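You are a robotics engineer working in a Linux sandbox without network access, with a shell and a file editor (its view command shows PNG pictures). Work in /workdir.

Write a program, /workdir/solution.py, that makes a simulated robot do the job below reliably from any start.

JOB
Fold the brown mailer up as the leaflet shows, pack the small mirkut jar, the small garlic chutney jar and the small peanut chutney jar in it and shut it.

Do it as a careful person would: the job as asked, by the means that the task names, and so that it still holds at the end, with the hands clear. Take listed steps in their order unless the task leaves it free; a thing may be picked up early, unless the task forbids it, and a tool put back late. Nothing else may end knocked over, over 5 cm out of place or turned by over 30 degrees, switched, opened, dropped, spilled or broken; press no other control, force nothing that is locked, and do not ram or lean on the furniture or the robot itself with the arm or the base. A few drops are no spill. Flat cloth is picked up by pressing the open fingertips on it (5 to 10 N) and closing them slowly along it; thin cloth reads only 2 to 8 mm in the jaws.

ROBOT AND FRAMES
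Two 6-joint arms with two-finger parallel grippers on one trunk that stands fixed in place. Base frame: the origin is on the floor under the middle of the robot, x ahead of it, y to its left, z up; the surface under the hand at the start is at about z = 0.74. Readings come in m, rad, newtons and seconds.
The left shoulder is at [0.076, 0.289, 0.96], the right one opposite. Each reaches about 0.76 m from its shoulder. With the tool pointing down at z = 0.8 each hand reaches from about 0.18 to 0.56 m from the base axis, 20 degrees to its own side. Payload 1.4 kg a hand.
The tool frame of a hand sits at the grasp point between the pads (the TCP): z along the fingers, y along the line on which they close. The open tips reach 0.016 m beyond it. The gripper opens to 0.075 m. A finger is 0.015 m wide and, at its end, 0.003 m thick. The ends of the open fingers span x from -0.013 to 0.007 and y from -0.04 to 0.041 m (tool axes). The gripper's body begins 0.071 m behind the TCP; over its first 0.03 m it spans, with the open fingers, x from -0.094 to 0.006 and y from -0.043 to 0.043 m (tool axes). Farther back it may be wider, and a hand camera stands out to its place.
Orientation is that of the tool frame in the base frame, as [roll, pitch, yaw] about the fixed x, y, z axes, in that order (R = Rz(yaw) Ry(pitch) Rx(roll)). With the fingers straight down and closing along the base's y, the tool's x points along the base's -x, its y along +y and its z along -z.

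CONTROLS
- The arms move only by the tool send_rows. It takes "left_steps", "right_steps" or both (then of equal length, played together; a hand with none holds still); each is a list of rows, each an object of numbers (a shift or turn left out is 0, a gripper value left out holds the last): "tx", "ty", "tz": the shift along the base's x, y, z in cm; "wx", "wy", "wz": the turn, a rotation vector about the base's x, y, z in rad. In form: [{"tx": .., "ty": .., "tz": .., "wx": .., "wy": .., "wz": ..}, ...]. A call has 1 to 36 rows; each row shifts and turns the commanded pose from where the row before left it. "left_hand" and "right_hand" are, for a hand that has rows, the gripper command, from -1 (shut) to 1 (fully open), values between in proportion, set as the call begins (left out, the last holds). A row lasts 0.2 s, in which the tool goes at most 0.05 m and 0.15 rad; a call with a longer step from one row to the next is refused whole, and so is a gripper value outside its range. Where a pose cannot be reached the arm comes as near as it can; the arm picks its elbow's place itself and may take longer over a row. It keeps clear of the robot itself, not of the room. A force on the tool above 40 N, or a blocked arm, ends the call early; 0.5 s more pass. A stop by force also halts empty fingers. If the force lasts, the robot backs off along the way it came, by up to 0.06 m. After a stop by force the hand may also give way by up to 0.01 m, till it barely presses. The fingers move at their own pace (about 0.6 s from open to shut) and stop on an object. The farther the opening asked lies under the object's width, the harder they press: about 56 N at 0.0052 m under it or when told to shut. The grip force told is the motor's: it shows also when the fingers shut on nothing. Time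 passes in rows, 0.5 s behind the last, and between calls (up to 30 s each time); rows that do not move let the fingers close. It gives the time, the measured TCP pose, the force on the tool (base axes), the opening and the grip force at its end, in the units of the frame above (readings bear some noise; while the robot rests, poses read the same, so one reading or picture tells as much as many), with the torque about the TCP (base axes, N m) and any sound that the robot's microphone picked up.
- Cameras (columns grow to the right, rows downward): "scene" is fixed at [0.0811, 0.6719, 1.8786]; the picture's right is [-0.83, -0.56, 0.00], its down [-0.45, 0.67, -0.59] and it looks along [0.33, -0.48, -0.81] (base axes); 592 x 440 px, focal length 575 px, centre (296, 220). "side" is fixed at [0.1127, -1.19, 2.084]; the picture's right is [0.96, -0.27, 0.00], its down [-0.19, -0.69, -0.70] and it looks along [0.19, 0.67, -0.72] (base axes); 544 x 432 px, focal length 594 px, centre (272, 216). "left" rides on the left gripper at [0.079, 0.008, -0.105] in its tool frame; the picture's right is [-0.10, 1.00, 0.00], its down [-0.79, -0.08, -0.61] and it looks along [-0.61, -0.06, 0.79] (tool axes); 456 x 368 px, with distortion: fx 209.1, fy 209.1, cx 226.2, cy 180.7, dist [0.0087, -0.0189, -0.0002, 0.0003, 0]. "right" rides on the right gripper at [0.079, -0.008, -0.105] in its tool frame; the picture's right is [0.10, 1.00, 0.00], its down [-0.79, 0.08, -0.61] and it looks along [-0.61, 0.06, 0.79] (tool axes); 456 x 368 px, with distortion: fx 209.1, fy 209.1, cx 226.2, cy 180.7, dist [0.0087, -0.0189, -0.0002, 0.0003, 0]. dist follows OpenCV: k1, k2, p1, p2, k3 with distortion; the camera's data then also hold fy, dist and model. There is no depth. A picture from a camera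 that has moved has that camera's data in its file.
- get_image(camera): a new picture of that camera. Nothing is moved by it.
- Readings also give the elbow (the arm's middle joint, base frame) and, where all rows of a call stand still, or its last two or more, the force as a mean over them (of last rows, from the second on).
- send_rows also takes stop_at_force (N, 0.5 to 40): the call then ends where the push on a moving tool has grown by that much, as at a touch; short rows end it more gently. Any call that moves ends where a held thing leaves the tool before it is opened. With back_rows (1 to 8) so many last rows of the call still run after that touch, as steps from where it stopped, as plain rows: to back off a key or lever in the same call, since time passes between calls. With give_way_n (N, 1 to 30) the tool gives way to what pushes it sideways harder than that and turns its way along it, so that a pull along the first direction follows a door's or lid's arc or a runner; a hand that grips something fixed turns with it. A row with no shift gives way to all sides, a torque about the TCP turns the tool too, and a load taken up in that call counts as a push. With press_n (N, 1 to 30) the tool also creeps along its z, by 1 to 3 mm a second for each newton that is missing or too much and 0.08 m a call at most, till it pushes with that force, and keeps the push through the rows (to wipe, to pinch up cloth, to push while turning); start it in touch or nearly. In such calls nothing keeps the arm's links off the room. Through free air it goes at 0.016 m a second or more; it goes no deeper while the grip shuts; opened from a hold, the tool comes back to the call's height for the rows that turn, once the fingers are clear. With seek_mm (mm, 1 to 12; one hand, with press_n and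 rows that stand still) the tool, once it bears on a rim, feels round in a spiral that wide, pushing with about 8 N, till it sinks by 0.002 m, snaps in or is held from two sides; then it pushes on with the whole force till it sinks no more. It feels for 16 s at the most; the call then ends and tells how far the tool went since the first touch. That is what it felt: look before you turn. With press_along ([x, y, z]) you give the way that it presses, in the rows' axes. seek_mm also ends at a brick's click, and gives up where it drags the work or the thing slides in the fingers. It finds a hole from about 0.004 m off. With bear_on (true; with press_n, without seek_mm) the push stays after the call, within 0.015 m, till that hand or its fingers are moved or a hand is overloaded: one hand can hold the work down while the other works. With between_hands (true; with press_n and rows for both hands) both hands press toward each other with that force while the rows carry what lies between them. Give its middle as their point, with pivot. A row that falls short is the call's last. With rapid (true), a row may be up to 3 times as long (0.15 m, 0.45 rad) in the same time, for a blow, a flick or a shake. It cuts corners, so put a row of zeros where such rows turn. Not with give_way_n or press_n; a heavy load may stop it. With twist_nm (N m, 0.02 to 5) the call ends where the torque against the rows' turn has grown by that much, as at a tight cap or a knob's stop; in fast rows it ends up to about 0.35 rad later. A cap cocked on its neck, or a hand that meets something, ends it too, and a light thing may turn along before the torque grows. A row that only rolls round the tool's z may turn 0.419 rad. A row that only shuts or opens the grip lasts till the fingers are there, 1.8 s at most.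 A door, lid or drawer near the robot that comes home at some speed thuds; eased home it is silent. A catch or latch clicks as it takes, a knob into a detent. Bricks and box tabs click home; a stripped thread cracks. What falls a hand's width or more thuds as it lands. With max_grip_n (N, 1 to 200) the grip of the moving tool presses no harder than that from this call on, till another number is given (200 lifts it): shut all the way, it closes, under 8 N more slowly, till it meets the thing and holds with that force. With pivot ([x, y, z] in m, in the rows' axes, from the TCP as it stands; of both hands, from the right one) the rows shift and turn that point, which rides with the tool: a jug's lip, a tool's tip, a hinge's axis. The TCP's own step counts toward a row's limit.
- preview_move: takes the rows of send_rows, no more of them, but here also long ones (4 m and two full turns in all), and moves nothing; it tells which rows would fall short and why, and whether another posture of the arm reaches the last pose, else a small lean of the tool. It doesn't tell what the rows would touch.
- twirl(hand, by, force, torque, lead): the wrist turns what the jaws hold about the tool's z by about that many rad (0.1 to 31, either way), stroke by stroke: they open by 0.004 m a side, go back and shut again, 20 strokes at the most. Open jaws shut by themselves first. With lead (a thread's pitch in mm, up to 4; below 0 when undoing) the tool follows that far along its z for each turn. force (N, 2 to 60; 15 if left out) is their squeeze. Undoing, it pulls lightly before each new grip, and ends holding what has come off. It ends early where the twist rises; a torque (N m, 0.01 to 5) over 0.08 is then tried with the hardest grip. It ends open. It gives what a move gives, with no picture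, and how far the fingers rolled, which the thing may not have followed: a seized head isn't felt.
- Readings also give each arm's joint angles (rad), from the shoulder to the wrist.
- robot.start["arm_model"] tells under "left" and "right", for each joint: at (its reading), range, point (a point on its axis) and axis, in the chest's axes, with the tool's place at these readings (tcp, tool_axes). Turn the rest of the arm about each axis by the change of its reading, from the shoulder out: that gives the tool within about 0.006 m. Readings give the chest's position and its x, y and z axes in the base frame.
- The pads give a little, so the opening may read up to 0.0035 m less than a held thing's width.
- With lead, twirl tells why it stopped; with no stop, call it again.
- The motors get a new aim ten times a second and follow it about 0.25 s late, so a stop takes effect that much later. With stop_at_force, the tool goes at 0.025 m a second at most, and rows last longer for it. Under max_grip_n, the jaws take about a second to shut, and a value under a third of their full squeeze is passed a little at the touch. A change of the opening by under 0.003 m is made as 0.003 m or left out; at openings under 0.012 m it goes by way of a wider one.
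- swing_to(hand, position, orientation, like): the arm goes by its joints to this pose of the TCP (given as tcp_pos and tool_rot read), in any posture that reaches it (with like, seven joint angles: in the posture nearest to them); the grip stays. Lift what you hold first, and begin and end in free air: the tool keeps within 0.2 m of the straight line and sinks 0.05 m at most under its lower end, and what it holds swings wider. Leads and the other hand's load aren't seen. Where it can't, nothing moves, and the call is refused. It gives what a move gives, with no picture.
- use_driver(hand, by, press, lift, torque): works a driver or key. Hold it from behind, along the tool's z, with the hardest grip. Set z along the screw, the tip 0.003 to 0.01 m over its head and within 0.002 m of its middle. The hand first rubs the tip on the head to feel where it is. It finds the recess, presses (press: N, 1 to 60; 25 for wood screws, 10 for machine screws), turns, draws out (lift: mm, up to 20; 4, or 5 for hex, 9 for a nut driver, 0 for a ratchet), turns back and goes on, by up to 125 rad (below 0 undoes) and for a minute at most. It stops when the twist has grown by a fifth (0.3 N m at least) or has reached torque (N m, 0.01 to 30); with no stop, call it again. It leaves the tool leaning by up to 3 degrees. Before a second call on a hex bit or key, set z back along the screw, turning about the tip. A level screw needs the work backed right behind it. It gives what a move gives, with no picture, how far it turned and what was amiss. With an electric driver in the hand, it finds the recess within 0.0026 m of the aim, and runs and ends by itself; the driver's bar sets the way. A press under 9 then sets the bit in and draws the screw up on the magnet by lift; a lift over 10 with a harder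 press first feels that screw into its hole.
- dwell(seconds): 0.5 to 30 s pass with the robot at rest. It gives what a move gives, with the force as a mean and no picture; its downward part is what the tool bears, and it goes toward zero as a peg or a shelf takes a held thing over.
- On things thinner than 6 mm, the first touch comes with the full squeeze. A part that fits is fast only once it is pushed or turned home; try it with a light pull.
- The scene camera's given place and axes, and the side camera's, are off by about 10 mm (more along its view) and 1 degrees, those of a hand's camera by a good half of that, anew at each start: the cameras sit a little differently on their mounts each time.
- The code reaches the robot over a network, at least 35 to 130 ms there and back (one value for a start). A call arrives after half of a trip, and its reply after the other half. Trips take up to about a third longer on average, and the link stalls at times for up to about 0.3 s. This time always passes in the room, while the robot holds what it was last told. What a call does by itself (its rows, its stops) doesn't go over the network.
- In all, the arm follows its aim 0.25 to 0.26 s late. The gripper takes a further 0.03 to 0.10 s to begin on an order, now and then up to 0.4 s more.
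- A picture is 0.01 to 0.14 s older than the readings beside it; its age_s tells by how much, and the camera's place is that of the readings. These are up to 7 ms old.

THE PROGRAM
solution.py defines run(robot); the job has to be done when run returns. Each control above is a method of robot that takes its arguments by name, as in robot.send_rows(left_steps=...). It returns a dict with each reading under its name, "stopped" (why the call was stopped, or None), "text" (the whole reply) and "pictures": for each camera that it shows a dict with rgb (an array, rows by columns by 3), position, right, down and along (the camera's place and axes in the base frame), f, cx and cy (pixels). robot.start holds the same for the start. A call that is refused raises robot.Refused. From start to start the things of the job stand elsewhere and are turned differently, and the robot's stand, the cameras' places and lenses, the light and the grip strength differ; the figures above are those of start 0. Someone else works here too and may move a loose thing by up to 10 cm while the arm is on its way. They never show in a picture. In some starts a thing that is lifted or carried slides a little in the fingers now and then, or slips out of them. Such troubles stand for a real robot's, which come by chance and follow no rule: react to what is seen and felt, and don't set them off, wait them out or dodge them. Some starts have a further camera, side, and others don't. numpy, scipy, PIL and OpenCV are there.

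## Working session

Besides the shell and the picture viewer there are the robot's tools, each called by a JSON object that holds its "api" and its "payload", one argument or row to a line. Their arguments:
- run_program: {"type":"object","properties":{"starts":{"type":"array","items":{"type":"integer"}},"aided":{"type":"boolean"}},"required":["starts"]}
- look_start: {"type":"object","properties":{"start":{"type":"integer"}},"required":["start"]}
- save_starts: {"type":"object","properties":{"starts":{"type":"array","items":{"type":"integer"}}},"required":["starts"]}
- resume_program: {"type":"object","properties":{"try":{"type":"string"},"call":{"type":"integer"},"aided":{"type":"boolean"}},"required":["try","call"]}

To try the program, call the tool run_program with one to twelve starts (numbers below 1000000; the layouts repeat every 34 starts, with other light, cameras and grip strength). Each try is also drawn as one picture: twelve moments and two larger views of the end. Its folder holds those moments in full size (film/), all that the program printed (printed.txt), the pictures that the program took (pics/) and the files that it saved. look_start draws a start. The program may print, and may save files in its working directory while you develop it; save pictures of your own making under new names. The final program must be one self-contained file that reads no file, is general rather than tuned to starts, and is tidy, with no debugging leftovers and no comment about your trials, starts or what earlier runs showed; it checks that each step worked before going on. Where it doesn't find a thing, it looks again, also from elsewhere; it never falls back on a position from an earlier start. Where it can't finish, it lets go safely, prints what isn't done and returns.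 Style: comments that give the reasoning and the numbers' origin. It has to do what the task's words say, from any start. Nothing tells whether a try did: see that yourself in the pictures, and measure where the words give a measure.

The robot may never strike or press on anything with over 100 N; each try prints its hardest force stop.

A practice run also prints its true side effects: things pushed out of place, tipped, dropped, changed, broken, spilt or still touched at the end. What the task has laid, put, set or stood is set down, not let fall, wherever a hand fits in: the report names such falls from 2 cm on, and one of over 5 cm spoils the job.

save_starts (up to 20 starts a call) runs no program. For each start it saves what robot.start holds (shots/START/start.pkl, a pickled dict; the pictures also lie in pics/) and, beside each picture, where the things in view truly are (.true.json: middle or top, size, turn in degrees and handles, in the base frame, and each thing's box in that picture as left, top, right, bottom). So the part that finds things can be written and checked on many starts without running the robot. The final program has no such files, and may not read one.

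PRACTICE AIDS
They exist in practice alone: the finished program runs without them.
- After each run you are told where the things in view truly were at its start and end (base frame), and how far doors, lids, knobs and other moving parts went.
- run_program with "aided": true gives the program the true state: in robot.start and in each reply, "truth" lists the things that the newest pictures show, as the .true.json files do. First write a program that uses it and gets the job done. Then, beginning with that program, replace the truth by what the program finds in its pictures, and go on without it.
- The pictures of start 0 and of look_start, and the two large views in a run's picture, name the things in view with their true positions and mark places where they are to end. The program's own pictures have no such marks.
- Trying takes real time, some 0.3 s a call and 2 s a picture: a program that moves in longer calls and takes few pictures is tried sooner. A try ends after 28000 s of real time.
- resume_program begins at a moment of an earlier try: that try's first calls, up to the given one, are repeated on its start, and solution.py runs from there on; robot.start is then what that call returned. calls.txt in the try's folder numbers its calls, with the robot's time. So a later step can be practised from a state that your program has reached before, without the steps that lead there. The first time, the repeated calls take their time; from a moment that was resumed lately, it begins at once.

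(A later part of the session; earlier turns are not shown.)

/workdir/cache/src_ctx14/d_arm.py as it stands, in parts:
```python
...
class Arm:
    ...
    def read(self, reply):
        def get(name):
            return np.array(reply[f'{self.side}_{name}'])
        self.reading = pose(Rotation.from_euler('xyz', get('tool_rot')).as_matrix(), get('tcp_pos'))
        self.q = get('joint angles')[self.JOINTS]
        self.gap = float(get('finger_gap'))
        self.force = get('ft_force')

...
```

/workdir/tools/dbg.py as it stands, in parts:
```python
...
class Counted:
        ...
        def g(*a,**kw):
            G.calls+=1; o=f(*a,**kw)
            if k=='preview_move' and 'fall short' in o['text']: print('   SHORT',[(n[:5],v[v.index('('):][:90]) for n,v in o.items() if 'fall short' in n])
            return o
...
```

```bash
cd /workdir && cat src/g_job.py
```

```text
# ---------------------------------------------------------------- the job

class Job(Steps):
    """The steps in their order, each checked and tried again if it fell short."""

    def __init__(self, rig):
        super().__init__(rig)
        self.table = self.tray = self.tray_home = self.views = None
        self.window = EARLY

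    def calibrate(self):
        for _ in range(3):
            result = calibrate(self.rig, find_blank(self.rig) if self.box is None else self.box)
            if result:
                self.box, views = result
                return views
            self.box = None
        raise Unfinished('the arms could not be calibrated on the flat mailer')

    def survey(self):
        """Pictures of the table's right part."""
        views = []
        for point, heading, lean in (((0.27, -0.27, 0.98), 0, 0), ((0.42, -0.42, 0.95), 50, 10), ((0.45, -0.12, 0.95), -60, 15)):
            self.rig.swing({self.rig.right: hand(point, heading, lean)}, hold=2)
            views.append(self.rig.look('right'))
        return views

    def overlook(self, point):
        """A picture by the right hand with this point of the table in the middle of its free view."""
        arm = self.rig.right
        # That middle lies 16 degrees from the fingers' direction; from 0.36 m the whole tray is in sight.
        poses = [hand(point, arm.bearing(point), lean, at=mm(-20, 0, 241)) for lean in (5, 15, 25, 35, 45)]
        self.rig.swing({arm: max(poses, key=lambda T: min(arm.ease(T), 0.15))}, hold=2, gaps={arm: MAX_GAP})
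        return self.rig.look(arm.side)

    def locate_tray(self, guesses):
        tray = fit_tray([self.overlook(blend(guesses[0], guesses[-1], 0.7)[:3, 3])], guesses)
        if tray is not None and apart(tray, guesses[-1]) > 0.04:
            tray = fit_tray([self.overlook(tray[:3, 3])], [tray])
        tray = fit_tray(self.survey(), guesses) if tray is None else tray
        if tray is None:
            raise Unfinished('the tray is not to be seen')
        self.tray = tray
        return tray

    def fit_outline(self, views, guesses):
        return fit_mailer(views, guesses, self.angles)

    def locate_outline(self, guesses):
        self.box = guesses[-1]
        self.box = self.fit_outline(self.look_from_home(), guesses)
        return self.box

    def slide(self, arms, handle, plan, place, fit, locate, within, clear=lambda T: True):
        """Slide the thing at `place` along plan(place) until it is `within` that way's end.

        fit(views, guesses) places it in pictures and locate(guesses) looks for it afresh;
        clear(T) tells whether a hand at T has room.
        """
        rig, failed = self.rig, []

        def allowed(grip):
            return not any(grip is other for other in failed) and all(clear(T @ grip) for T in stations(way))
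        for _ in range(6):
            way = plan(place)
            if apart(place, way[-1]) < within:
                return
            # If no grip lasts the whole way, go a part of it.
            while not (choice := handle.choose(arms, way, allowed)):
                if apart(way[0], way[-1]) < 0.02:
                    return
                way = way[:2] if len(way) > 2 else [place, blend(*way, 0.6)]
            arm, grip = choice
            guesses = [place]
            try:
                rig.swing({other: parked(other) for other in rig.arms.values()} | {arm: raised(place @ grip, 130)},
                          gaps={arm: handle.open_gap})
                rig.move({arm: raised(place @ grip, 60)}, speed=0.12)
                rig.settle(arm)
                seen = fit([rig.look(arm.side)], guesses)
                if seen is not None and not handle.gap:  # along a pinched wall, so near a view tells little
                    along = np.cross(Z, (place @ grip)[:3, 1])
                    seen[:3, 3] -= unit(along) * (unit(along) @ offset(seen, place)[:3])
                if seen is not None and apart(seen, place) < 0.025:  # else it has been moved meanwhile
                    guesses = stations([seen, *way[1:]])
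                    drag(rig, arm, handle, [T @ grip for T in guesses])
                rig.move({arm: raised(arm.aim, 70)})
            except Blocked:
                failed.append(grip)
                self.back_off()
            before, place = place, locate(guesses)
            if apart(place, way[-1]) > apart(before, way[-1]) + 0.005:
                failed.append(grip)

    def slide_tray(self, goal):
        def clear(T):  # of the folded mailer, by 25 mm
            corners = apply(inverse(self.box) @ T, HAND_CORNERS)
            return self.angles['back'] < 30 or (np.abs(corners) > mm(85, 125, 95)).any(1).all()
        self.slide([self.rig.right], RIM, lambda tray: [tray, goal], self.tray, fit_tray, self.locate_tray, 0.02, clear)

    def slide_blank(self):
        goal = self.table.work_place(EARLY, flat=True)
        self.slide(self.rig.arms.values(), SLOTS, lambda box: self.table.blank_way(box, goal, self.tray), self.box,
                   self.fit_outline, self.locate_outline, 0.016)

    def slide_box(self):
        """Take the mailer by its front wall and bring it back to the work place."""
        goal, front = self.table.work_place(self.window), fold(self.angles)['front']
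        wall = Handle([front @ pose(turn(Y, -90), mm(-98.5, y, 1.5)) @ hand((0, 0, 0), spin=spin, side=side)
                       for side in (0, 15, -15, 30, -30) for y in (-30, 30) for spin in (90, -90)], 0.036, 0, 0)
        self.slide(self.rig.arms.values(), wall, lambda box: [box, goal], self.box, self.fit_outline, self.locate_outline, 0.015)

    def make_room(self):
        """Slide the tray out of the way and the blank to where both hands reach it."""
        views, right = self.calibrate(), self.rig.right
        more = self.survey()
        self.tray = self.tray_home = find_tray(more)
        if self.tray is None:
            raise Unfinished('the tray with the jars is not to be seen')
        self.table = Table(views + more, self.box, self.tray)
        way = self.table.blank_way(self.box, self.table.work_place(EARLY, flat=True))
        self.slide_tray(self.table.tray_place(self.tray, way, right.pivots[0]))
        begin = self.box
        self.slide_blank()
        if apart(begin, self.box) > 0.04:  # the arms' errors differ from place to place
            self.calibrate()

    def back_off(self):
        """Take the push off the hands, let go and lift them."""
        rig = self.rig
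        for arm in rig.arms.values():
            arm.load = np.zeros(3)
            # Fingers that have come in from the side go out that way, and so does the hand under a flap.
            out = arm.tool @ pose(p=-0.07 * ramp(arm.tool[2, 2], -0.62, -0.45) * Z)
            for path, gap in (([arm.tool], arm.gap), ([], arm.gap + 0.02),
                              ([out, raised(out, np.clip(1000 * (TABLE + 0.17 - out[2, 3]), 0, 150))], arm.gap + 0.02)):
                try:
                    rig.move({arm: path}, speed=0.1, hold=1, gaps={arm: gap})
                except (Blocked, rig.robot.Refused):
                    pass

    def look_from_home(self):
        try:
            self.go_home()
        except Blocked:
            self.back_off()
            self.go_home()
        return [self.rig.look(side) for side in self.rig.arms]

    def locate(self):
        """Look at the mailer with both hands; again from a better place if it has moved far."""
        expected, self.expected = self.expected, {}
        for _ in range(3):
            before, self.views = self.box, self.look_from_home()
            outline = fit_mailer(self.views, [before], self.angles | expected)
            self.box, angles = fit_folds(self.views, [before, outline][:1 + (apart(before, outline) > 0.04)], self.angles, expected)
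            if apart(before, self.box) < 0.045:
                break
        self.angles = angles
        for side in self.rig.arms:  # a side wall that stands by itself is locked, with the ears in it
            if angles[side + ' outer'] > 78 and angles[side + ' rim'] + angles[side + ' inner'] > 155:
                angles |= {f'{side} {part}': 90 for part in ('outer', 'rim', 'inner', 'front ear', 'back ear')}

    def recentre(self):
        """Bring the mailer back if it has strayed from where the hands reach it."""
        place, (_, least, most) = np.r_[self.box[:2, 3], yaw_of(self.box)], self.window
        # A half-shut lid is in the way of the hand, and the last step has 40 mm more reach than the others.
        if ((place < least) | (place > most)).any() and not (self.window == LATE and self.angles['lid'] > 25):
            G.tag = 'recentre'
            self.slide_box() if self.angles['front'] > 30 else self.slide_blank()
            self.locate()

    def attempt(self, step, *args):
        """Do a step and look at what has come of it."""
        try:
            self.recentre()
            G.tag = step.__name__
            step(*args)
        except Blocked as reason:
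            print('BLOCKED', reason)
            self.back_off()
        self.locate()

    def bend(self, panel, wanted, least, step, *args):
        """Do a step until a crease stays at the wanted angle; after two goes the least one will do."""
        for angle in (wanted, wanted, least, least):
            if self.angles[panel] < angle:
                self.attempt(step, *args)
        if self.angles[panel] < least:
            raise Unfinished(f'the {panel} does not stay folded')

    def fold_ears(self, worker, holder):
        self.bend(worker.side + ' back ear', 72, 65, self.fold_back_ear, worker, holder)
        self.bend(worker.side + ' front ear', 72, 65, self.fold_front_ear, worker, holder)

    def fold_up(self):
        pairs = (self.rig.right, self.rig.left), (self.rig.left, self.rig.right)
        self.locate()
        self.bend('front', 35, 35, self.raise_front)
        self.bend('front', 84, 78, self.set_front)
        self.bend('back', 85, 79, self.raise_back)
        for pair in pairs:
            self.fold_ears(*pair)
        self.window = LATE
        for worker, holder in pairs:
            wall = worker.side + ' outer'
            for _ in range(5):
                self.bend(wall, 32, 32, self.lift_side, worker, holder)
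                if worker is self.rig.right:  # the first side wall has to pass over ears that lean
                    self.attempt(self.square_up)
                self.attempt(self.fold_side, worker, holder)
                if self.angles[wall] == 90:
                    break
            else:
                raise Unfinished(f'the {worker.side} side wall does not lock')

    def find_jar(self, name):
        """Middle of a jar's lid: from over the tray or, failing that, from all round."""
        top = search_jar([self.overlook(self.tray[:3, 3])], name)
        top = search_jar(self.survey(), name) if top is None else top
        if top is None:
            raise Unfinished(f'the {name} jar is not to be seen')
        on_tray = (np.abs(apply(inverse(self.tray), top)[:2]) < TRAY_RIM.max(0)[:2]).all()
        return top if on_tray else top - TRAY_FLOOR * Z

    def hand_room(self, T, jars):
        """How far a hand at T keeps from the open mailer, the jars with these lids and what else is on the table."""
        points = apply(T, HAND_HULL)
        local, height = apply(inverse(self.box), points), points[:, 2] - TABLE
        rooms = [(np.abs(local - mm(*middle)) - mm(*half)).max(1)  # the walls; the lid with its flaps
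                 for middle, half in (((0, 0, 0), (60, 100, 70)), ((65, 0, 0), (35, 150, 245)))]
        rooms += [np.maximum(np.linalg.norm((points - top)[:, :2], axis=1) - JAR_RADIUS, points[:, 2] - top[2]) for top in jars]
        rooms.append(np.maximum(sample(self.table.room, cells([points]))[0], height - 0.07))
        return np.nanmin(rooms)

    def examine_jar(self, name):
        """The five numbers of a jar's pose after a fall, and the lids of the jars that stand about."""
        rig, arm = self.rig, self.rig.right
        views = [self.overlook(self.tray[:3, 3])] + self.survey()
        middle = spot_jar(views, name, self.table.free)
        if middle is None:
            raise Unfinished(f'the {name} jar is not to be seen')
        others = [top for other in JARS if other != name and (top := search_jar(views, other)) is not None]
        views = []
        for heading in (-70, 0, 70):
            poses = [hand(middle, arm.bearing(middle) + heading * share, lean, at=mm(-5, 0, far))
                     for share in (1, 0.6) for far in (150, 240) for lean in (15, 30)]
            rig.swing({arm: max(poses, key=lambda T: min(arm.ease(T), self.hand_room(T, others), 0.02))}, hold=2)
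            views.append(rig.look(arm.side))
        return fit_fallen_jar(views, name, middle), others

    def righting(self, jar, others):
        """The tool poses in which a fallen jar is taken and set down again, on a bare part of the table.

        Leaning by more than 40 degrees either way, the hand would touch the table. A jar tips
        over at 47 degrees, so it stands up by itself from 25. If the wrist can't turn it
        that far, it is first laid with its lid toward the arm.
        """
        arm, (*middle, tilt, heading) = self.rig.right, jar
        bare = np.minimum(distances(self.table.free), distances(~paint([apply(self.tray, TRAY_RIM), *faces(self.box, {})[:1]])))
        spots = [spot for spot in (mm(x, y, 1000 * TABLE) for y in range(-100, -450, -50) for x in (400, 360, 440))
                 if sample(bare, cells([[spot]])) > 0.045]

        def good(T):
            return self.hand_room(T, others) > 0.006 and arm.ease(T) > 0.04 and arm.ease(raised(T, 100)) > 0
        heading = arm.bearing(middle) if tilt > 150 else heading
        grips = [(lean, T) for lean in (40, 28, 15, 0, -15, -30) for spin in (0, 180)
                 if good(T := hand(middle, heading, lean, spin, mm(0, 0, 8)))]
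        for least, most, turns in ((0, 25, (80, -80, 0, 40, -40)), (90, 110, (0, 30, -30, 60, -60, 80, -80))):
            for lean, grip in grips:
                rest = max(least, tilt - lean - 40)
                for spot, swing in product(spots, turns) if rest <= most and lean - tilt + rest < 45 else ():
                    height = JAR_RADIUS * cs(rest)[1] + JAR_HEIGHT / 2 * abs(cs(rest)[0])
                    # Upright, the fingers point to where the lid was.
                    end = jar_pose(*spot + height * Z, rest, arm.bearing(spot) + swing + 180 * (least == 0))
                    if good(T := end @ inverse(jar_pose(*middle, tilt, heading)) @ grip):
                        return grip, T
        return None

    def stand_up(self, name):
        """Stand a jar up again if it has fallen over."""
        rig, arm = self.rig, self.rig.right
        for _ in range(4):
            jar, others = self.examine_jar(name)
            self.note_fallen(name, jar)
            if jar[3] == 0 or not (plan := self.righting(jar, others)):
                return
            grip, end = plan
            try:
                rig.swing({arm: raised(grip, 100)}, gaps={arm: MAX_GAP})
                rig.move({arm: raised(grip, 45)}, speed=0.1)
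                rig.settle(arm)
                rig.move({arm: grip}, speed=0.06, hold=1)
                rig.grip({arm: 0}, max_grip_n=35, hold=6)
                with rig.carrying(arm):
                    rig.move({arm: raised(grip, 90)}, speed=0.1)
                    rig.swing({arm: raised(end, 90)}, speed=0.15)
                    rig.move({arm: raised(end, 15)}, speed=0.1)
                    rig.settle(arm)
                    rig.move({arm: raised(end, -2)}, speed=0.04, hold=2)
                self.note('stood', arm)
                rig.grip({arm: MAX_GAP})
                rig.move({arm: raised(end, 100)}, speed=0.1)
            except Blocked as reason:
                print('BLOCKED', reason)
                self.back_off()

    def note_fallen(self, name, jar):
        pass

    def packed(self, name, y):
        top = fit_jar(self.views, name, apply(self.box, mm(2, y, 47)))
        return top is not None and (np.abs(apply(inverse(self.box), top)[:2]) < (0.04, 0.07)).all()

    def pack(self):
        fell = False  # a jar that falls may also knock the others over
        for name, y in zip(JARS, (48, 0, -48)):
            for _ in range(4):
                if fell:
                    self.attempt(self.stand_up, name)
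                self.attempt(self.pack_jar, name, y)
                if self.packed(name, y):
                    break
                fell = True
            else:
                raise Unfinished(f'the {name} jar is not in the mailer')

    def close_up(self):
        pairs = (self.rig.right, self.rig.left), (self.rig.left, self.rig.right)
        self.bend('tuck', 62, 55, self.fold_tuck)
        for worker, holder in pairs:
            self.bend(worker.side + ' wing', 88, 84, self.fold_wing, worker, holder)
        self.bend('lid', 83, 83, self.shut)

    def put_tray_back(self):
        if self.tray is not None and apart(self.locate_tray([self.tray]), self.tray_home) > 0.025:
            self.slide_tray(self.tray_home)
            if apart(self.tray, self.tray_home) > 0.045:
                raise Unfinished('it could not be slid')

    def do_in_turn(self, stages):
        """Do the stages until one fails; then let go and tell what is left undone."""
        for number, stage in enumerate(stages.values()):
            try:
                stage()
            except (Unfinished, self.rig.robot.Refused) as reason:
                print(f'Not done: {", ".join(list(stages)[number:])} ({reason}).')
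                self.back_off()
                return

    def do(self):
        self.do_in_turn({'making room': self.make_room, 'folding the mailer': self.fold_up,
                         'packing the jars': self.pack, 'shutting the lid': self.close_up})
        self.do_in_turn({'putting the tray back': self.put_tray_back})
        self.do_in_turn({'taking the hands clear': lambda: park(self.rig)})


def run(robot):
    Job(Rig(robot)).do()
```

```bash
cd /workdir && ls -d */ | head -30; ls runs 2>/dev/null | tail -8; grep -n -i -B3 -A3 "out of reach" $(ls -d */088_start34 2>/dev/null || find . -maxdepth 3 -name '088_start34')/printed.txt | cut -c1-260 | head -40
```

```text
__pycache__/
cache/
pics/
runs/
shots/
src/
start0/
tools/
v/
086_start45
087_start45
088_start34
088_start46
088_start53
088_start54
088_start56
088_start58
198-    r tip[ 48.1 -56.  115.4] lag[4.9 1.  6.6][ 0. -1. -0.] E[ 0.4 -0.   0.7] g53.0
199-LOC [778] fold_wing: (434,116,2) rW55
200-== fold_wing_r2 call 705
201:   extra {'left hand out of reach, approached as far as the arm can': "row 6 (row 6: the arm would meet the robot's body; short by 0.005 m and 0.017 rad)"}
202:BLOCKED a hand was stopped: out of reach
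203-LOC [802] fold_wing: (386,140,15) rW55 T62
204-LOC [806] fold_wing: (386,140,15) rW55
205-== fold_wing_r3 call 736
```

```bash
cd /workdir && cat tools/mk.sh; cat tools/final.py; wc -l tools/*.py; grep -n "def " tools/dbg.py
```

```text
#!/bin/bash
cd /workdir; cat src/*.py tools/dbg.py - > solution.py; python3 -m py_compile solution.py
"builds the final solution.py: src without the development hooks"
import glob,re,ast
s=''.join(open(f).read().rstrip('\n')+'\n\n\n' for f in sorted(glob.glob('/workdir/src/*.py')))
s=re.sub(r'\n*^ *def note\w*\(.*\):\n *pass\n','\n',s,flags=re.M)
s=re.sub(r"^ *(self\.note\w*\(|note\(|G\.tag|print\('BLOCKED').*\n",'',s,flags=re.M)
s=s.replace("except Blocked as reason:\n            self.back_off()","except Blocked:\n            self.back_off()").replace("except Blocked as reason:\n                self.back_off()","except Blocked:\n                self.back_off()")
s=re.sub(r'\n{4,}','\n\n\n',s); s=re.sub(r'\n{2,}(?=    def )','\n\n',s); s=re.sub(r'(?<!\n)\n\n(?=(def|class|# -----) )','\n\n\n',s); s=re.sub(r'(# -----[^\n]*\n)\n\n(?=(def|class) )',r'\1\n',s)
s=s.rstrip('\n')+'\n'; ast.parse(s); open('/workdir/solution.py','w').write(s); print(s.count('\n'),'lines; longest',max(map(len,s.split('\n'))), 'note' in s, 'G.' in re.sub(r'\w+G\.','',s))
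   24 tools/calfit.py
   36 tools/calfit2.py
  237 tools/dbg.py
   70 tools/dev.py
   34 tools/dry.py
   32 tools/dryall.py
   28 tools/ds.py
    9 tools/ed.py
   35 tools/evalfit.py
    8 tools/final.py
   50 tools/fingerfit.py
   45 tools/kin.py
   28 tools/lg.py
   18 tools/lib.py
   51 tools/model.py
    9 tools/odd.py
   57 tools/off.py
   54 tools/pnp.py
   23 tools/sheet.py
   12 tools/shutlog.py
   29 tools/tmpl.py
   16 tools/touch.py
   31 tools/window.py
   14 tools/winshut.py
  950 total
8:def take(self,reply):
15:def truth(rig): return {t['name']:t for t in rig.reply.get('truth',[])}
16:def true_box(rig):
18:def true_angles(rig): return {LONG[v]:G.seen['brown mailer '+k]['now'] for k,v in SH.items() if 'brown mailer '+k in G.seen}
19:def say(rig,tag='',*arms,box=None):
27:def snap(rig,tag,cams=('scene','side','left','right'),box=None):
39:def startno(): return os.getcwd().split('start')[-1].split('_')[0]
40:def begin(robot):
44:def regauge(rig,box):
47:def err(A,B): e=offset(A,B); return np.r_[e[:2]*1e3,(np.degrees(e[5])+90)%180-90]
49:def _cal2(self):
54:def joints_for(self,T,q):
58:def move(self,*a,**k):
67:def _hull(P,step=.006):
77:def cloud(arm,T,gap,q=None):
88:def deck(P): return np.maximum(P[:,0]-.15,P[:,2]-.845).min()
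89:def clear(A,B): return cKDTree(A).query(B,distance_upper_bound=.2)[0].min()
91:def play(self,plans,hold,gaps,options):
111:    def __init__(s,r,n=0): s._r=r; G.calls=n; s.start=r.start; s.Refused=r.Refused
112:    def __getattr__(s,k):
114:        def g(*a,**kw):
119:def mark(rig,name,*state):
122:def restore(robot,run,name):
136:def fit_folds(views,box,angles,expected):
146:def jmark(job,name): mark(job.rig,name,{k:(vars(v) if k=='table' else v) for k,v in vars(job).items() if k not in('rig','views')})
147:def jrestore(robot,run,name):
151:def ang(rig,*k): a=true_angles(rig); return ' '.join(f"{n}={a[LONG[n]]:.1f}" for n in k if LONG[n] in a)
153:def _nj(self,name,seen):
157:def _jc2(self):
161:def fit_tray(views,T):
167:def _fo2(self,views,g):
174:    def __init__(s,rig): s.rig,s.r=rig,rig.robot
175:    def get_image(s,camera):
181:def look(self,camera):
189:def attempt(self,step,*a):
193:def whole(job,parts=None):
202:def _after(name,f):
204:    def h(self,*a):
210:def jars(job):
216:def sync(rig):
219:def sync0(rig):
225:def note(tag,*arms):
227:def true_tray():
230:def trace(job,*arms):
232:    def move(self,*a,**k):
235:def _nf(self,name,jar):
```

```bash
cd /workdir && sed -n 1,27p tools/dbg.py; sed -n 54,135p tools/dbg.py; sed -n 186,237p tools/dbg.py; grep -n "^== fold_wing" runs/088_start34/printed.txt; grep -rhn "out of reach" runs/08*/printed.txt | cut -c1-220 | sort | uniq -c | sort -rn | head -20
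```

```text
# ---------------------------------------------------------------- DEV ONLY
import pickle, os, time
np.set_printoptions(precision=1,suppress=True,linewidth=200)
SH={'front wall':'F','back wall':'B','right front ear':'rfe','left front ear':'lfe','right back ear':'rbe','left back ear':'lbe','right outer wall':'rO','right wall top':'rT','right inner wall':'rI','left outer wall':'lO','left wall top':'lT','left inner wall':'lI','lid':'L','right lid wing':'rW','left lid wing':'lW','tuck flap':'T'}
LONG={'F':'front','B':'back','rfe':'right front ear','lfe':'left front ear','rbe':'right back ear','lbe':'left back ear','rO':'right outer','rT':'right rim','rI':'right inner','lO':'left outer','lT':'left rim','lI':'left inner','L':'lid','rW':'right wing','lW':'left wing','T':'tuck'}
class G: n=0; gauge=np.eye(4); ang={}; seen={}
_take=Rig.take
def take(self,reply):
    _take(self,reply)
    for t in reply.get('truth',[]): G.seen[t['name']]=t
    extra={k:v for k,v in reply.items() if not any(k.endswith(e) for e in ('stopped','so far','text','_pos','_rot','force','moment','_gap','angles','elbow','z of','position','axes','truth','pictures','arm_model')) and k!='t'}
    if extra: print('   extra',extra)
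    if reply.get('stopped'): print('   STOP',reply['stopped'])
Rig.take=take
def truth(rig): return {t['name']:t for t in rig.reply.get('truth',[])}
def true_box(rig):
    m=truth(rig).get('brown mailer') or G.seen['brown mailer']; return G.gauge@on_table(*m['centre'][:2],m['yaw']+90)
def true_angles(rig): return {LONG[v]:G.seen['brown mailer '+k]['now'] for k,v in SH.items() if 'brown mailer '+k in G.seen}
def say(rig,tag='',*arms,box=None):
    T=truth(rig); o=f"[{rig.reply['t']:.0f}] {tag}: "
    if 'brown mailer' in T: m=T['brown mailer']; o+=f"({m['centre'][0]*1e3:.0f},{m['centre'][1]*1e3:.0f},{m['centre'][2]*1e3-741:.0f}) y{m['yaw']+90:.0f} t{m['tilt']} "
    o+=' '.join(f"{v}{'=' if 'brown mailer '+k in T else '~'}{G.seen['brown mailer '+k]['now']:.0f}" for k,v in SH.items() if 'brown mailer '+k in G.seen and abs(G.seen['brown mailer '+k]['now'])>1.5 and v not in getattr(G,'hide',()))
    for a in arms:
        b=true_box(rig) if box is None else box; e=offset(a.aim,a.tool); Rb=b[:3,:3]
        o+=f"\n    {a.side[0]} tip{apply(inverse(b)@a.tool,[0,0,TIP])*1e3} lag{a.lag@Rb*1e3}{np.degrees(e[3:]@Rb).round()} E{a.effort@Rb} g{a.gap*1e3:.1f}"
    print(o)
def snap(rig,tag,cams=('scene','side','left','right'),box=None):
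def joints_for(self,T,q):
    o=_cf(self,T,q); G.miss=max(getattr(G,'miss',0),o[1]); return o
Arm.joints_for=joints_for
_mv=Rig.move
def move(self,*a,**k):
    G.miss=0; o=_mv(self,*a,**k)
    if G.miss>0.002: print(f'   MISS {G.miss*1e3:.0f} mm')
    return o
Rig.move=move


# ---- collision cloud of a hand (tool frame) and arm
from scipy.spatial import cKDTree, ConvexHull
def _hull(P,step=.006):
    P=np.array(P,float)/1e3; out=[]
    for s in ConvexHull(P).simplices:
        a,b,c=P[s]; n=int(max(np.linalg.norm(b-a),np.linalg.norm(c-a),np.linalg.norm(c-b))/step)+1
        out+=[a+(b-a)*i/n+(c-a)*j/n for i in range(n+1) for j in range(n+1-i)]
    return np.unique(np.round(np.array(out)/.002),axis=0)*.002
_F=_hull([(x,y,z) for x0,x1,t,z in((-6,7,2.7,16),(-25,7,7.4,-11),(-41,7,17,-34),(-55,7,21,-46),(-94,7,23,-64)) for x in(x0,x1) for y in(0,t)])
_c=[(np.cos(a),np.sin(a)) for a in np.arange(0,6.28,.524)]
_B=np.vstack([_hull([(x,y,z) for x in(-94,6) for y in(-45,45) for z in(-68,-101)]),_hull([(-44+34*c,34*s,z) for c,s in _c for z in(-101,-200)]),
   _hull([(x,y,z) for x in(72,98) for y in(-20,20) for z in(-97,-124)]),_hull([(x,y,z) for x in(0,80) for y in(-6,6) for z in(-110,-124)])])
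def cloud(arm,T,gap,q=None):
    P=apply(T,np.vstack([_B,_F+[0,gap/2,0],(_F+[0,gap/2,0])*[1,-1,1]]))
    if q is not None:
        _,pv,ax=arm.chain(q); j4=apply(T,mm(-44,0,-166)); ex=[]
        for a,b,r in((pv[2],pv[3],.035),(pv[3],j4,.042)):
            u=unit(np.cross(b-a,[.3,.5,.8])); v=np.cross(unit(b-a),u)
            ex+=[a+(b-a)*t+r*(c*u+s*v) for t in np.linspace(-.1,1.1,16) for c,s in _c]
        out=-np.cross(ax[3],unit(j4-pv[3])); v=np.cross(out,ax[3])
        ex+=[j4+out*t+r*(c*ax[3]+s*v) for t,r in((.03,.038),(.045,.038),(.06,.038),(.075,.038),(.088,.038),(.1,.034),(.103,.018)) for c,s in _c]
        P=np.vstack([P,ex])
    return P
def deck(P): return np.maximum(P[:,0]-.15,P[:,2]-.845).min()
def clear(A,B): return cKDTree(A).query(B,distance_upper_bound=.2)[0].min()
_play=Rig.play
def play(self,plans,hold,gaps,options):
    t0=time.process_time(); n=len(next(iter(plans.values()))); worst=(1,0); low=dk=1
    if getattr(G,'check',True):
      for i in sorted(set(list(range(n-1,0,-4)))):
        C=[]
        for a in (self.left,self.right):
            c,q=plans[a][i] if a in plans else (a.command,a.command_q); C.append(cloud(a,c,gaps.get(a,a.gap),q))
            T=a.true(c,q); T[2,3]+=max(0,TABLE-apply(T,[0,0,TIP])[2]); low=min(low,apply(T,_B)[:,2].min()-TABLE)
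        dk=min(dk,deck(C[0]),deck(C[1]))
        d,j=cKDTree(C[0][::3]).query(C[1][::3],distance_upper_bound=.2); k=d.argmin()
        if d[k]<worst[0]: worst=(d[k],i,*[apply(inverse((plans[a][i] if a in plans else (a.command,))[0]),P)*1e3 for a,P in((self.left,C[0][::3][j[k]]),(self.right,C[1][::3][k]))])
      if worst[0]<.008: print(f'   CLOSE hands {worst[0]*1e3:.0f} mm at row {worst[1]}/{n} l{worst[2].round()} r{worst[3].round()}')
      if dk<.02 and getattr(G,'dry',0): print(f'   DECK {dk*1e3:.0f} mm')
      if low<.012: print(f'   LOW body {low*1e3:.0f} mm')
    o=_play(self,plans,hold,gaps,options)
    return o
Rig.play=play

# ---- checkpoints: mark(job,'name') saves; resume('RUN','name') restores when run through resume_program
class Counted:
    def __init__(s,r,n=0): s._r=r; G.calls=n; s.start=r.start; s.Refused=r.Refused
    def __getattr__(s,k):
        f=getattr(s._r,k)
        def g(*a,**kw):
            G.calls+=1; o=f(*a,**kw)
            if k=='preview_move' and 'fall short' in o['text']: print('   SHORT',[(n[:5],v[v.index('('):][:90]) for n,v in o.items() if 'fall short' in n])
            return o
        return g
def mark(rig,name,*state):
    d={k:v for k,v in vars(rig).items() if k not in('robot','arms','left','right','carrying')}
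    pickle.dump((d,{s:vars(a) for s,a in rig.arms.items()},state,G.calls,G.gauge,G.seen),open(f'mark_{name}.pkl','wb')); print(f'== {name} call {G.calls}')
def restore(robot,run,name):
    import glob
    d,arms,state,n,G.gauge,G.seen=pickle.load(open(glob.glob(f'/workdir/runs/{run}*/mark_{name}.pkl')[0],'rb'))
    rig=Rig.__new__(Rig); rig.casts={}; d.pop('carrying',0); vars(rig).update(d); rig.arms={s:Arm.__new__(Arm) for s in arms}
    for s in arms: vars(rig.arms[s]).update(arms[s])
    for a in rig.arms.values(): a.load=getattr(a,'load',np.zeros(3)); a.lead=getattr(a,'lead',np.zeros(6)); a.limits[2,0]=.35
    rig.left,rig.right=rig.arms.values(); rig.robot=Counted(robot,n)
    if 'truth' in robot.start: rig.reply['truth']=robot.start['truth']
    return (rig,*state)
up=lambda T,z: pose(p=z*Z/1e3)@T
cs=lambda a:(np.cos(np.radians(a)),np.sin(np.radians(a)))

AB={'bottom':'t'}|{v:k for k,v in LONG.items()}
_ff=fit_folds
    G.looks=getattr(G,'looks',0)+1; pickle.dump((picture,v.T,dict(G.seen),G.gauge),open(f'look_{G.looks:03d}_{camera}.pkl','wb')); return v
Rig.look=look
_att=Job.attempt
def attempt(self,step,*a):
    n=step.__name__+''.join('_'+getattr(x,'side',x)[0] for x in a[:1]); G.cnt=getattr(G,'cnt',{}); G.cnt[n]=G.cnt.get(n,0)+1
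    jmark(self,n+(str(G.cnt[n]) if G.cnt[n]>1 else '')); return _att(self,step,*a)
Job.attempt=attempt
def whole(job,parts=None):
    import traceback
    try:
        if parts is None: job.do()
        for p in parts or (): getattr(job,p)()
        print('DONE')
    except Exception as e:
        traceback.print_exc(file=open('tb.txt','w')); print('FAILED',repr(e),traceback.extract_tb(e.__traceback__)[-1][1:3])
    print('\n'*1900)
def _after(name,f):
    g=getattr(Job,name)
    def h(self,*a):
        o=g(self,*a); f(self); return o
    setattr(Job,name,h)
_after('make_room',lambda job:cv2.imwrite('free.png',(job.table.free*255).astype('u1').T[::-1,::-1]))
_after('pack',lambda job:(jars(job),setattr(G,'hide',TRAY)))
_after('close_up',lambda job:(jars(job),jmark(job,'closed')))
def jars(job):
    if not G.seen: return
    b=inverse(true_box(job.rig))@G.gauge
    print('   jars',[(apply(b,t['centre'])*1e3,t.get('tilt')) for k,t in G.seen.items() if k.endswith(' jar') and 'small' in k])

TRAY='F B rfe lfe rbe lbe rO rT rI lO lT lI'.split()
def sync(rig):
    for a in rig.arms.values(): a.resync()
    for a in rig.arms.values(): rig.anchor(a,a.q)
def sync0(rig):
    "after a replay: provoke a stop so that command = measured pose"
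    for k in range(6):
        r=rig.robot.send_rows(left_steps=[{'tz':.4}]*3,right_steps=[{'tz':.4,'tx':.1}]*3,stop_at_force=.5); rig.take(r)
        if r['stopped']: break
    for a in rig.arms.values(): a.resync()
def note(tag,*arms):
    if hasattr(G,'rig') and G.seen: say(G.rig,tag,*arms)
def true_tray():
    t=G.seen['jar tray']
    return G.gauge@on_table(*t['centre'][:2],t['yaw'])
def trace(job,*arms):
    "print after every move"
    def move(self,*a,**k):
        o=_mv2(self,*a,**k); say(self,'',*arms); return o
    _mv2=Rig.move; Rig.move=move
def _nf(self,name,jar):
    t=G.seen.get(f'small {name} jar'); print('   fallen',jar[:3]*1e3,jar[3:].round(), ('err',(jar[:3]-apply(G.gauge,np.array(t['centre'])))*1e3,'true tilt',t.get('tilt'),'yaw',t['yaw']) if t else '')
Job.note_fallen=_nf
191:== fold_wing_r call 649
200:== fold_wing_r2 call 705
205:== fold_wing_r3 call 736
231:== fold_wing_r4 call 839
240:== fold_wing_l call 891
      1 9:   extra {'left hand out of reach, approached as far as the arm can': "row 1 (row 1: the arm can't take that pose from this posture; short by 0.0 m and 0.052 rad)"}
      1 70:BLOCKED a place is out of reach
      1 55:BLOCKED a place is out of reach
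      1 54:X a place is out of reach
      1 52:BLOCKED a place is out of reach
      1 405:BLOCKED a place is out of reach
      1 401:BLOCKED a place is out of reach
      1 39:X a place is out of reach
      1 375:BLOCKED a place is out of reach
      1 34:   extra {'left hand out of reach, approached as far as the arm can': "row 1 (row 1: the arm can't take that pose from this posture; short by 0.0 m and 0.07 rad)"}
      1 29:   extra {'left hand out of reach, approached as far as the arm can': "row 1 (row 1: the arm can't take that pose from this posture; short by 0.0 m and 0.052 rad)"}
      1 25:   extra {'left hand out of reach, approached as far as the arm can': "row 1 (row 1: the arm can't take that pose from this posture; short by 0.0 m and 0.052 rad)"}
      1 202:BLOCKED a hand was stopped: out of reach
      1 201:   extra {'left hand out of reach, approached as far as the arm can': "row 6 (row 6: the arm would meet the robot's body; short by 0.005 m and 0.017 rad)"}
```

```bash
cd /workdir && cat tools/dryall.py; sed -n 165,240p runs/088_start34/printed.txt | cut -c1-170
```

```text
"dry run of all steps home to home; checks swings against the card"
exec(open('/workdir/tools/dry.py').read())
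import sys
_sw=Rig.swing
def swing(self,goals,*a,**k):
    q0={arm:arm.command_q for arm in goals}; g0={arm:arm.gap for arm in goals}; o=_sw(self,goals,*a,**k); job=G.job
    if job is None: return o
    fr=fold(job.angles); W={n:apply(job.box@fr[n],F) for n,F in FILL.items()}; best={}
    for arm in goals:
        for t in np.linspace(0,1,13):
            q=q0[arm]+(arm.command_q-q0[arm])*t; tr=cKDTree(cloud(arm,arm.chain(q)[0],max(arm.gap,g0[arm] if t<.3 else 0),q))
            for n,P in W.items():
                d=tr.query(P,distance_upper_bound=.02)[0].min()
                if d<1: best[arm.side[0]+'-'+ABBR[n]]=min(best.get(arm.side[0]+'-'+ABBR[n],(1e9,)),(round(d*1e3),round(t,1)))
    if best: print('   SWING',G.tag,{k:(int(a),float(b)) for k,(a,b) in best.items()})
    return o
Rig.swing=swing
def dryall(x,y,yaw,only=None):
    G.job=None; G.dry=1; job=dry(x,y,yaw); G.job=job; rig=job.rig; l,r=rig.left,rig.right; job.angles=dict.fromkeys(PANELS,0); G.tag='start'; job.go_home()
    job.find_jar=lambda n:np.array([.45,-.27,.788]); rig_=job.rig; rig_.look=lambda c:None; rig_.robot.held=.003; globals()['fit_jar']=lambda v,n,t:t
    for tag,f,A in (('raise front',job.raise_front,dict(F=55,B=20)),('set front',job.set_front,dict(F=85,lfe=-12,rfe=-12)),('raise back',job.raise_back,dict(B=88,L=5,F=72,lbe=-14,rbe=-14)),
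      ('rbe',lambda:job.fold_back_ear(r,l),dict(rbe=82,B=75)),('rfe',lambda:job.fold_front_ear(r,l),dict(rfe=82,F=84)),('lbe',lambda:job.fold_back_ear(l,r),dict(lbe=82,B=72)),('lfe',lambda:job.fold_front_ear(l,r),dict(lfe=82)),
      ('rlift',lambda:job.lift_side(r,l),dict(rO=48,rT=8,rI=10)),('nudge',job.square_up,dict(B=87)),('rside',lambda:job.fold_side(r,l),dict(rO=90,rT=90,rI=90,F=89,B=88,rfe=90,rbe=90)),('llift',lambda:job.lift_side(l,r),dict(lO=48,lT=8,lI=10)),('lside',lambda:job.fold_side(l,r),dict(lO=90,lT=90,lI=90,lfe=90,lbe=90)),
      ('x',lambda:0,dict(rO=52,rT=36,rI=72)),('rretry',lambda:job.fold_side(r,l),dict(rT=50,rI=10)),('rretry2',lambda:job.fold_side(r,l),dict(rO=90,rT=90,rI=90,lO=52,lT=36,lI=72)),('lretry',lambda:job.fold_side(l,r),dict(lO=90,lT=90,lI=90)),('jar',lambda:(setattr(rig.robot,'held',.043),job.pack_jar('a',48)),{}),('jar3',lambda:job.pack_jar('a',-48),{}),('tuck',lambda:(setattr(rig.robot,'held',.003),job.fold_tuck()),dict(T=45,L=3)),('tuck2',job.fold_tuck,dict(T=72)),('rw',lambda:job.fold_wing(r,l),dict(rW=95)),('lw',lambda:job.fold_wing(l,r),dict(lW=95)),('shut',job.shut,dict(L=90,T=90))):
        if only is None or tag in only:
            G.tag=tag; print(tag,end=': ' if 0 else '\n')
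            try: f()
            except Unfinished as e: print('   FAIL',e); [a.resync() for a in(l,r)]
        job.angles.update({LONG[k]:v for k,v in A.items()})
        if only is None or tag in only: G.tag=tag+' home'; job.go_home()
    print('time',rig.reply['t'])
if __name__=='__main__' and len(sys.argv)>3: dryall(*map(float,sys.argv[1:4]),sys.argv[4].split(',') if len(sys.argv)>4 else None)
    l tip[-54.4 -26.5  43.6] lag[ 0.9  0.4 -0.1][-0.  0. -0.] E[ 0.6  0.8 -0.1] g2.5
[691] drag: (408,130,0) y5 t0 
    l tip[-55.3 -26.8  43.5] lag[ 0.7 -0.2 -0. ][-0.  0. -0.] E[ 0.7  0.7 -0. ] g2.5
   mailer [417.  117.5] 3 err [-0.8  0.8 -0.1]
LOC [702] recentre: (418,117,3) 
[709] tuck gripped: (408,130,0) y5 t0 
    r tip[ 57.4 -50.9 210. ] lag[-0.9  0.9 -0. ][-0.  0. -0.] E[-0.1  0.2 -0. ] g2.2
[713] twisted: (411,133,0) y6 t0 L=8 T=78
    r tip[ 15.1 -51.4 181.9] lag[ -6.   -3.5 -37.2][-4.  5. -0.] E[-1.1 -0.8 -2.8] g2.2
[716] taken: (411,133,0) y6 t0 L=8 T=79
    l tip[ 34.2  44.3 184.3] lag[ -1.6   3.2 -14.9][ 1.  1. -0.] E[ 0.5 -0.4 -4.3] g62.2
    r tip[ 14.3 -51.1 180.8] lag[ -5.1  -3.8 -36.1][-4.  6. -0.] E[-0.9 -0.7 -2.7] g2.2
[719] handed over: (412,133,0) y6 t0 L=9 T=79
    l tip[ 31.8  44.2 181.7] lag[  0.8   3.2 -12.3][ 1.  0. -0.] E[ 0.6 -0.2 -3.6] g62.2
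[720] peg 90: (412,133,0) y6 t0 L=11 T=92
    l tip[ 29.7  44.4 169.2] lag[14.  -2.4  9.2][-1. -3. -0.] E[ 2.8  0.2 -0.7] g62.2
[721] peg 105: (412,133,0) y6 t0 L=6 T=101
    l tip[ 39.7  45.  168.6] lag[ 5.4 -3.  -0. ][-0. -1. -0.] E[ 2.8 -1.2 -3.8] g62.2
[722] peg 120: (413,132,0) y5 t0 L=5 T=117
    l tip[ 48.4  43.1 160.2] lag[ 0.6 -1.1 -0.8][-0. -0.  0.] E[ 2.4 -1.1 -4. ] g62.2
[722] peg 133: (413,132,0) y5 t0 L=5 T=130
    l tip[ 54.5  42.7 151.4] lag[-0.2 -0.7  1.2][-0. -0.  0.] E[ 2.1 -0.9 -3. ] g62.2
[726] pushed: (413,132,0) y5 t0 L=5 T=131
    l tip[ 54.3  41.8 151.2] lag[-0.1  0.2  1.3][-0. -0.  0.] E[ 2.1 -0.7 -2.9] g62.2
[732] tuck: (413,132,0) y5 t0 L~2 T=75
LOC [734] fold_tuck: (423,119,3) L2 T75
== fold_wing_r call 649
   SHORT [('left ', "(row 6: the arm would meet the robot's body; short by 0.014 m and 0.052 rad; no clear post")]
[747] held: (423,130,0) y4 t0 L=2 T~75
    l tip[-15.1  96.2  47.2] lag[-80.9  25.3 -52.4][ 4. 18. -2.] E[-9.5  1.  -1.3] g9.0
[759] pushed: (424,130,1) y4 t0 L=-2 rW=136 T=76
    r tip[ 66.8 -64.8 122.8] lag[ 2.2  2.6 -0.8][-0. -0. -0.] E[ 2.9  4.7 -2.3] g70.0
[766] squeezed: (424,130,0) y4 t0 rW=124 T=75
    r tip[ 48.1 -56.  115.4] lag[4.9 1.  6.6][ 0. -1. -0.] E[ 0.4 -0.   0.7] g53.0
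LOC [778] fold_wing: (434,116,2) rW55
== fold_wing_r2 call 705
   extra {'left hand out of reach, approached as far as the arm can': "row 6 (row 6: the arm would meet the robot's body; short by 0.005 m and 0.017 rad)"}
BLOCKED a hand was stopped: out of reach
LOC [802] fold_wing: (386,140,15) rW55 T62
LOC [806] fold_wing: (386,140,15) rW55
== fold_wing_r3 call 736
   mailer [384.5 142. ] 16 err [-1.1  2.1  1. ]
[820] down: (375,152,0) y17 t0 rW=55 T~62
    l tip[-55.6 -29.4  45.3] lag[-0.9  0.  -1.8][0. 0. 0.] E[ 0.1 -0.1 -0.7] g35.7
[822] held: (375,152,0) y18 t0 rW=55 T~62
    l tip[-56.2 -29.3  44.5] lag[-0.8  0.9 -1. ][0. 0. 0.] E[ 0.1  0.  -0.4] g2.5
[823] drag: (385,147,0) y14 t0 rW=55 T~62
    l tip[-55.9 -30.4  44.4] lag[ 0.1  0.2 -0.9][ 0.  0. -1.] E[ 0.3  0.  -0.4] g2.5
[824] drag: (396,140,1) y10 t0 rW=55 T~62
    l tip[-56.7 -29.9  44.2] lag[ 1.9  0.2 -0.7][ 0.  0. -1.] E[ 0.9  0.2 -0.4] g2.5
[824] drag: (406,133,1) y5 t0 rW=55 T~62
    l tip[-54.3 -29.   44.4] lag[ 1.9 -1.1 -0.9][ 0.  0. -0.] E[ 1.1 -0.  -0.5] g2.5
[825] drag: (410,131,0) y5 t0 rW=55 T~62
    l tip[-54.9 -29.4  44.6] lag[-1.3  1.6 -1.1][ 0.  1. -0.] E[ 0.7  0.4 -0.4] g2.5
[826] drag: (410,131,0) y5 t0 rW=55 T~62
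    l tip[-55.1 -28.8  44.5] lag[-1.1  1.  -1. ][ 0.  0. -0.] E[ 0.6  0.5 -0.3] g2.5
   mailer [418.5 119. ] 3 err [-0.3  1.3  0.1]
LOC [836] recentre: (419,118,3) 
   SHORT [('left ', "(row 5: the arm would meet the robot's body; short by 0.006 m and 0.017 rad; no clear post")]
[847] held: (421,130,0) y3 t0 rW=55 T~62
    l tip[-12.5  97.4  45.9] lag[-82.8  24.3 -51.3][ 4. 18. -1.] E[-9.4  0.9 -1.8] g9.0
[859] pushed: (422,130,0) y3 t0 rW=138 T=62
    r tip[ 66.4 -61.8 120.9] lag[ 2.6 -0.4  1.1][ 0. -0. -0.] E[ 1.5  1.7 -0.6] g69.0
[865] squeezed: (422,130,0) y3 t0 L=-2 rW=125 T=63
    r tip[ 49.  -53.6 115.8] lag[ 4.  -1.4  6.2][ 0. -1. -0.] E[-0.1 -1.   1.1] g52.7
LOC [878] fold_wing: (432,116,1) rW59
== fold_wing_r4 call 839
   SHORT [('left ', "(row 6: the arm would meet the robot's body; short by 0.006 m and 0.017 rad; no clear post")]
[889] held: (426,129,0) y3 t0 rW=59 T~63
    l tip[-19.5  97.6  48.3] lag[-79.2  21.8 -54.3][ 4. 18. -2.] E[-10.6   1.   -0.1] g9.0
[900] pushed: (427,129,1) y3 t0 rW=139 T=64
    r tip[ 66.2 -61.7 120.7] lag[ 2.8 -0.5  1.3][-0. -0.  0.] E[ 1.6  1.8 -0.8] g70.7
[908] squeezed: (426,129,1) y3 t0 L=2 rW=172 T~64
    r tip[ 59.7 -60.8 118.8] lag[-6.7  5.8  3.2][0. 1. 1.] E[-1.   0.6  0.5] g11.5
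LOC [920] fold_wing: (436,115,1) rW98
== fold_wing_l call 891
```

```bash
cd /workdir && cat > tools/locklog.py <<'E'
import sys,re,glob
for run in sys.argv[1:]:
  for d in sorted(glob.glob(f'/workdir/runs/{run}*')):
    L=open(d+'/printed.txt').read().split('\n'); out=[]
    for i,l in enumerate(L):
        m=re.match(r'\[\d+\] (press \d+|eased \d+|lighter|again \d+)',l)
        if m:
            t=re.search(r'tip\[([^\]]*)\]',L[i+1]).group(1).split(); g=re.search(r' g([\d.]+)',L[i+1]).group(1)
            if m.group(1).startswith('press'): out.append('\n   '+L[i+1].strip()[0])
            out.append(f'{m.group(1)[0]}{m.group(1).split()[-1]}:{float(t[2]):.0f}/g{float(g):.0f}')
        elif 'click' in l and out: out.append('C'*l.count('click'))
        elif 'STOP' in l and 'force' in l and out: out.append('STOP'+re.sub(r'\D+',' ',l)[:12])
    print(d[-11:],' '.join(out))
E
python3 tools/locklog.py 082 083 088
```

```text
082_start36 
   r p20:27/g9 CC 
   l p20:22/g9
082_start38 
   r p20:28/g9 e45:28/g9 CC e10:16/g9 CC 
   l p20:24/g9
082_start39 
   r p22:21/g9 STOP 1 40  CC 
   l p22:27/g9
082_start41 
   r p20:22/g9 CC 
   l p20:20/g9
082_start57 
   r p20:23/g9 e45:23/g9 CC e10:16/g9 CC 
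   l p20:25/g9
082_start63 
   r p20:22/g9 e45:22/g9 CC e10:15/g9 CC 
   l p20:21/g9
083_start40 
   r p20:28/g9 e10:17/g9 e5:17/g9 e45:15/g14 CC 
   l p20:23/g9 e10:18/g9 e5:18/g9 e45:16/g14
083_start42 
   r p20:24/g9 e10:18/g9 e5:14/g9 e45:13/g14 STOP 1 40  CC 
   l p22:16/g9 e10:16/g9 e5:16/g9 e45:15/g14
083_start43 
   r p20:25/g9 e10:16/g9 e5:16/g10 e45:15/g14 CC 
   l p20:20/g10 e10:20/g9 e5:19/g10 e45:17/g14
083_start45 
   r p20:25/g9 e10:16/g9 e5:16/g9 e45:15/g14 CC 
   l p20:24/g9 e10:22/g9 e5:16/g9 e45:15/g14 STOP 1 40 
083_start50 
   r p20:23/g9 e45:22/g9 CC e10:17/g9 e5:17/g9 e45:15/g14 CC 
   l p20:20/g9 e10:17/g9 e5:17/g9 e45:16/g14
083_start52 
   r p20:21/g10 e10:18/g9 e5:17/g10 e45:16/g14 CC 
   l p20:21/g9 e10:18/g9 e5:17/g9 e45:16/g14
083_start61 
   r p20:27/g9 e10:18/g9 e5:18/g9 e45:16/g14 STOP 6 40  CC 
   l p22:18/g9 e10:15/g9 e5:15/g9 e45:14/g14
083_start62 
   r p20:20/g9 e45:20/g8 CC e10:20/g9 e5:11/g9 e45:10/g14 CC 
   l p20:22/g9 e10:18/g9 e5:18/g9 e45:17/g14
088_start34 
   r p20:26/g9 e10:18/g10 e5:15/g10 e45:14/g14 STOP 1 40  CC 
   l p22:22/g10 e10:20/g9 e5:19/g9 e45:18/g14
088_start46 
   r p20:20/g9 e45:20/g8 e10:16/g9 e5:16/g9 e45:16/g14 
   r p22:15/g9 e45:15/g8 e10:15/g9 e5:15/g9 e45:14/g16 
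   r p24:12/g9 e45:12/g8 e10:12/g8 e5:12/g8 e45:12/g14 
   r p24:14/g9 e45:14/g9 e10:14/g9 e5:14/g9 e45:13/g15 STOP 20 47  
   r p20:15/g9 e45:16/g8 e10:16/g9 e5:16/g9 e45:15/g14 
   r p22:14/g9 e45:14/g8 e10:14/g9 e5:14/g9 e45:13/g16 
   r p24:12/g9 e45:13/g9 e10:13/g9 e5:13/g9 e45:12/g15 
   r p24:14/g9 e45:13/g8 e10:13/g8 e5:13/g8 e45:12/g14 
   r p20:16/g9 e45:16/g8 e10:16/g8 e5:16/g8 e45:15/g14 
   r p22:14/g9 e45:14/g8 e10:14/g9 e5:14/g9 CC e45:11/g14 STOP 2 40  CC 
   l p22:15/g9 e10:15/g9 e5:14/g9 e45:14/g14
088_start53 
   r p20:25/g9 e10:16/g9 e5:16/g10 e45:14/g14 STOP 2 40  CC 
   l p22:20/g9 e10:18/g9 e5:17/g9 e45:16/g14
088_start54 
   r p20:22/g9 CC e45:22/g9 e10:22/g9 e5:22/g9 STOP 2 41  CC 
   l p20:19/g9 e10:19/g9 e5:17/g10 e45:17/g14
088_start56 
   r p22:20/g9 e45:19/g8 e10:19/g8 e5:19/g9 STOP 1 68  CC 
   r p24:10/g9 e10:11/g9 e5:10/g10 e45:11/g14 CC 
   l p20:24/g9 e10:21/g9 e5:18/g10 e45:17/g14
088_start58 
   r p20:24/g9 e10:16/g9 e5:16/g9 e45:14/g14 CC 
   l p20:18/g9 e10:18/g9 e5:18/g9 e45:17/g14
```

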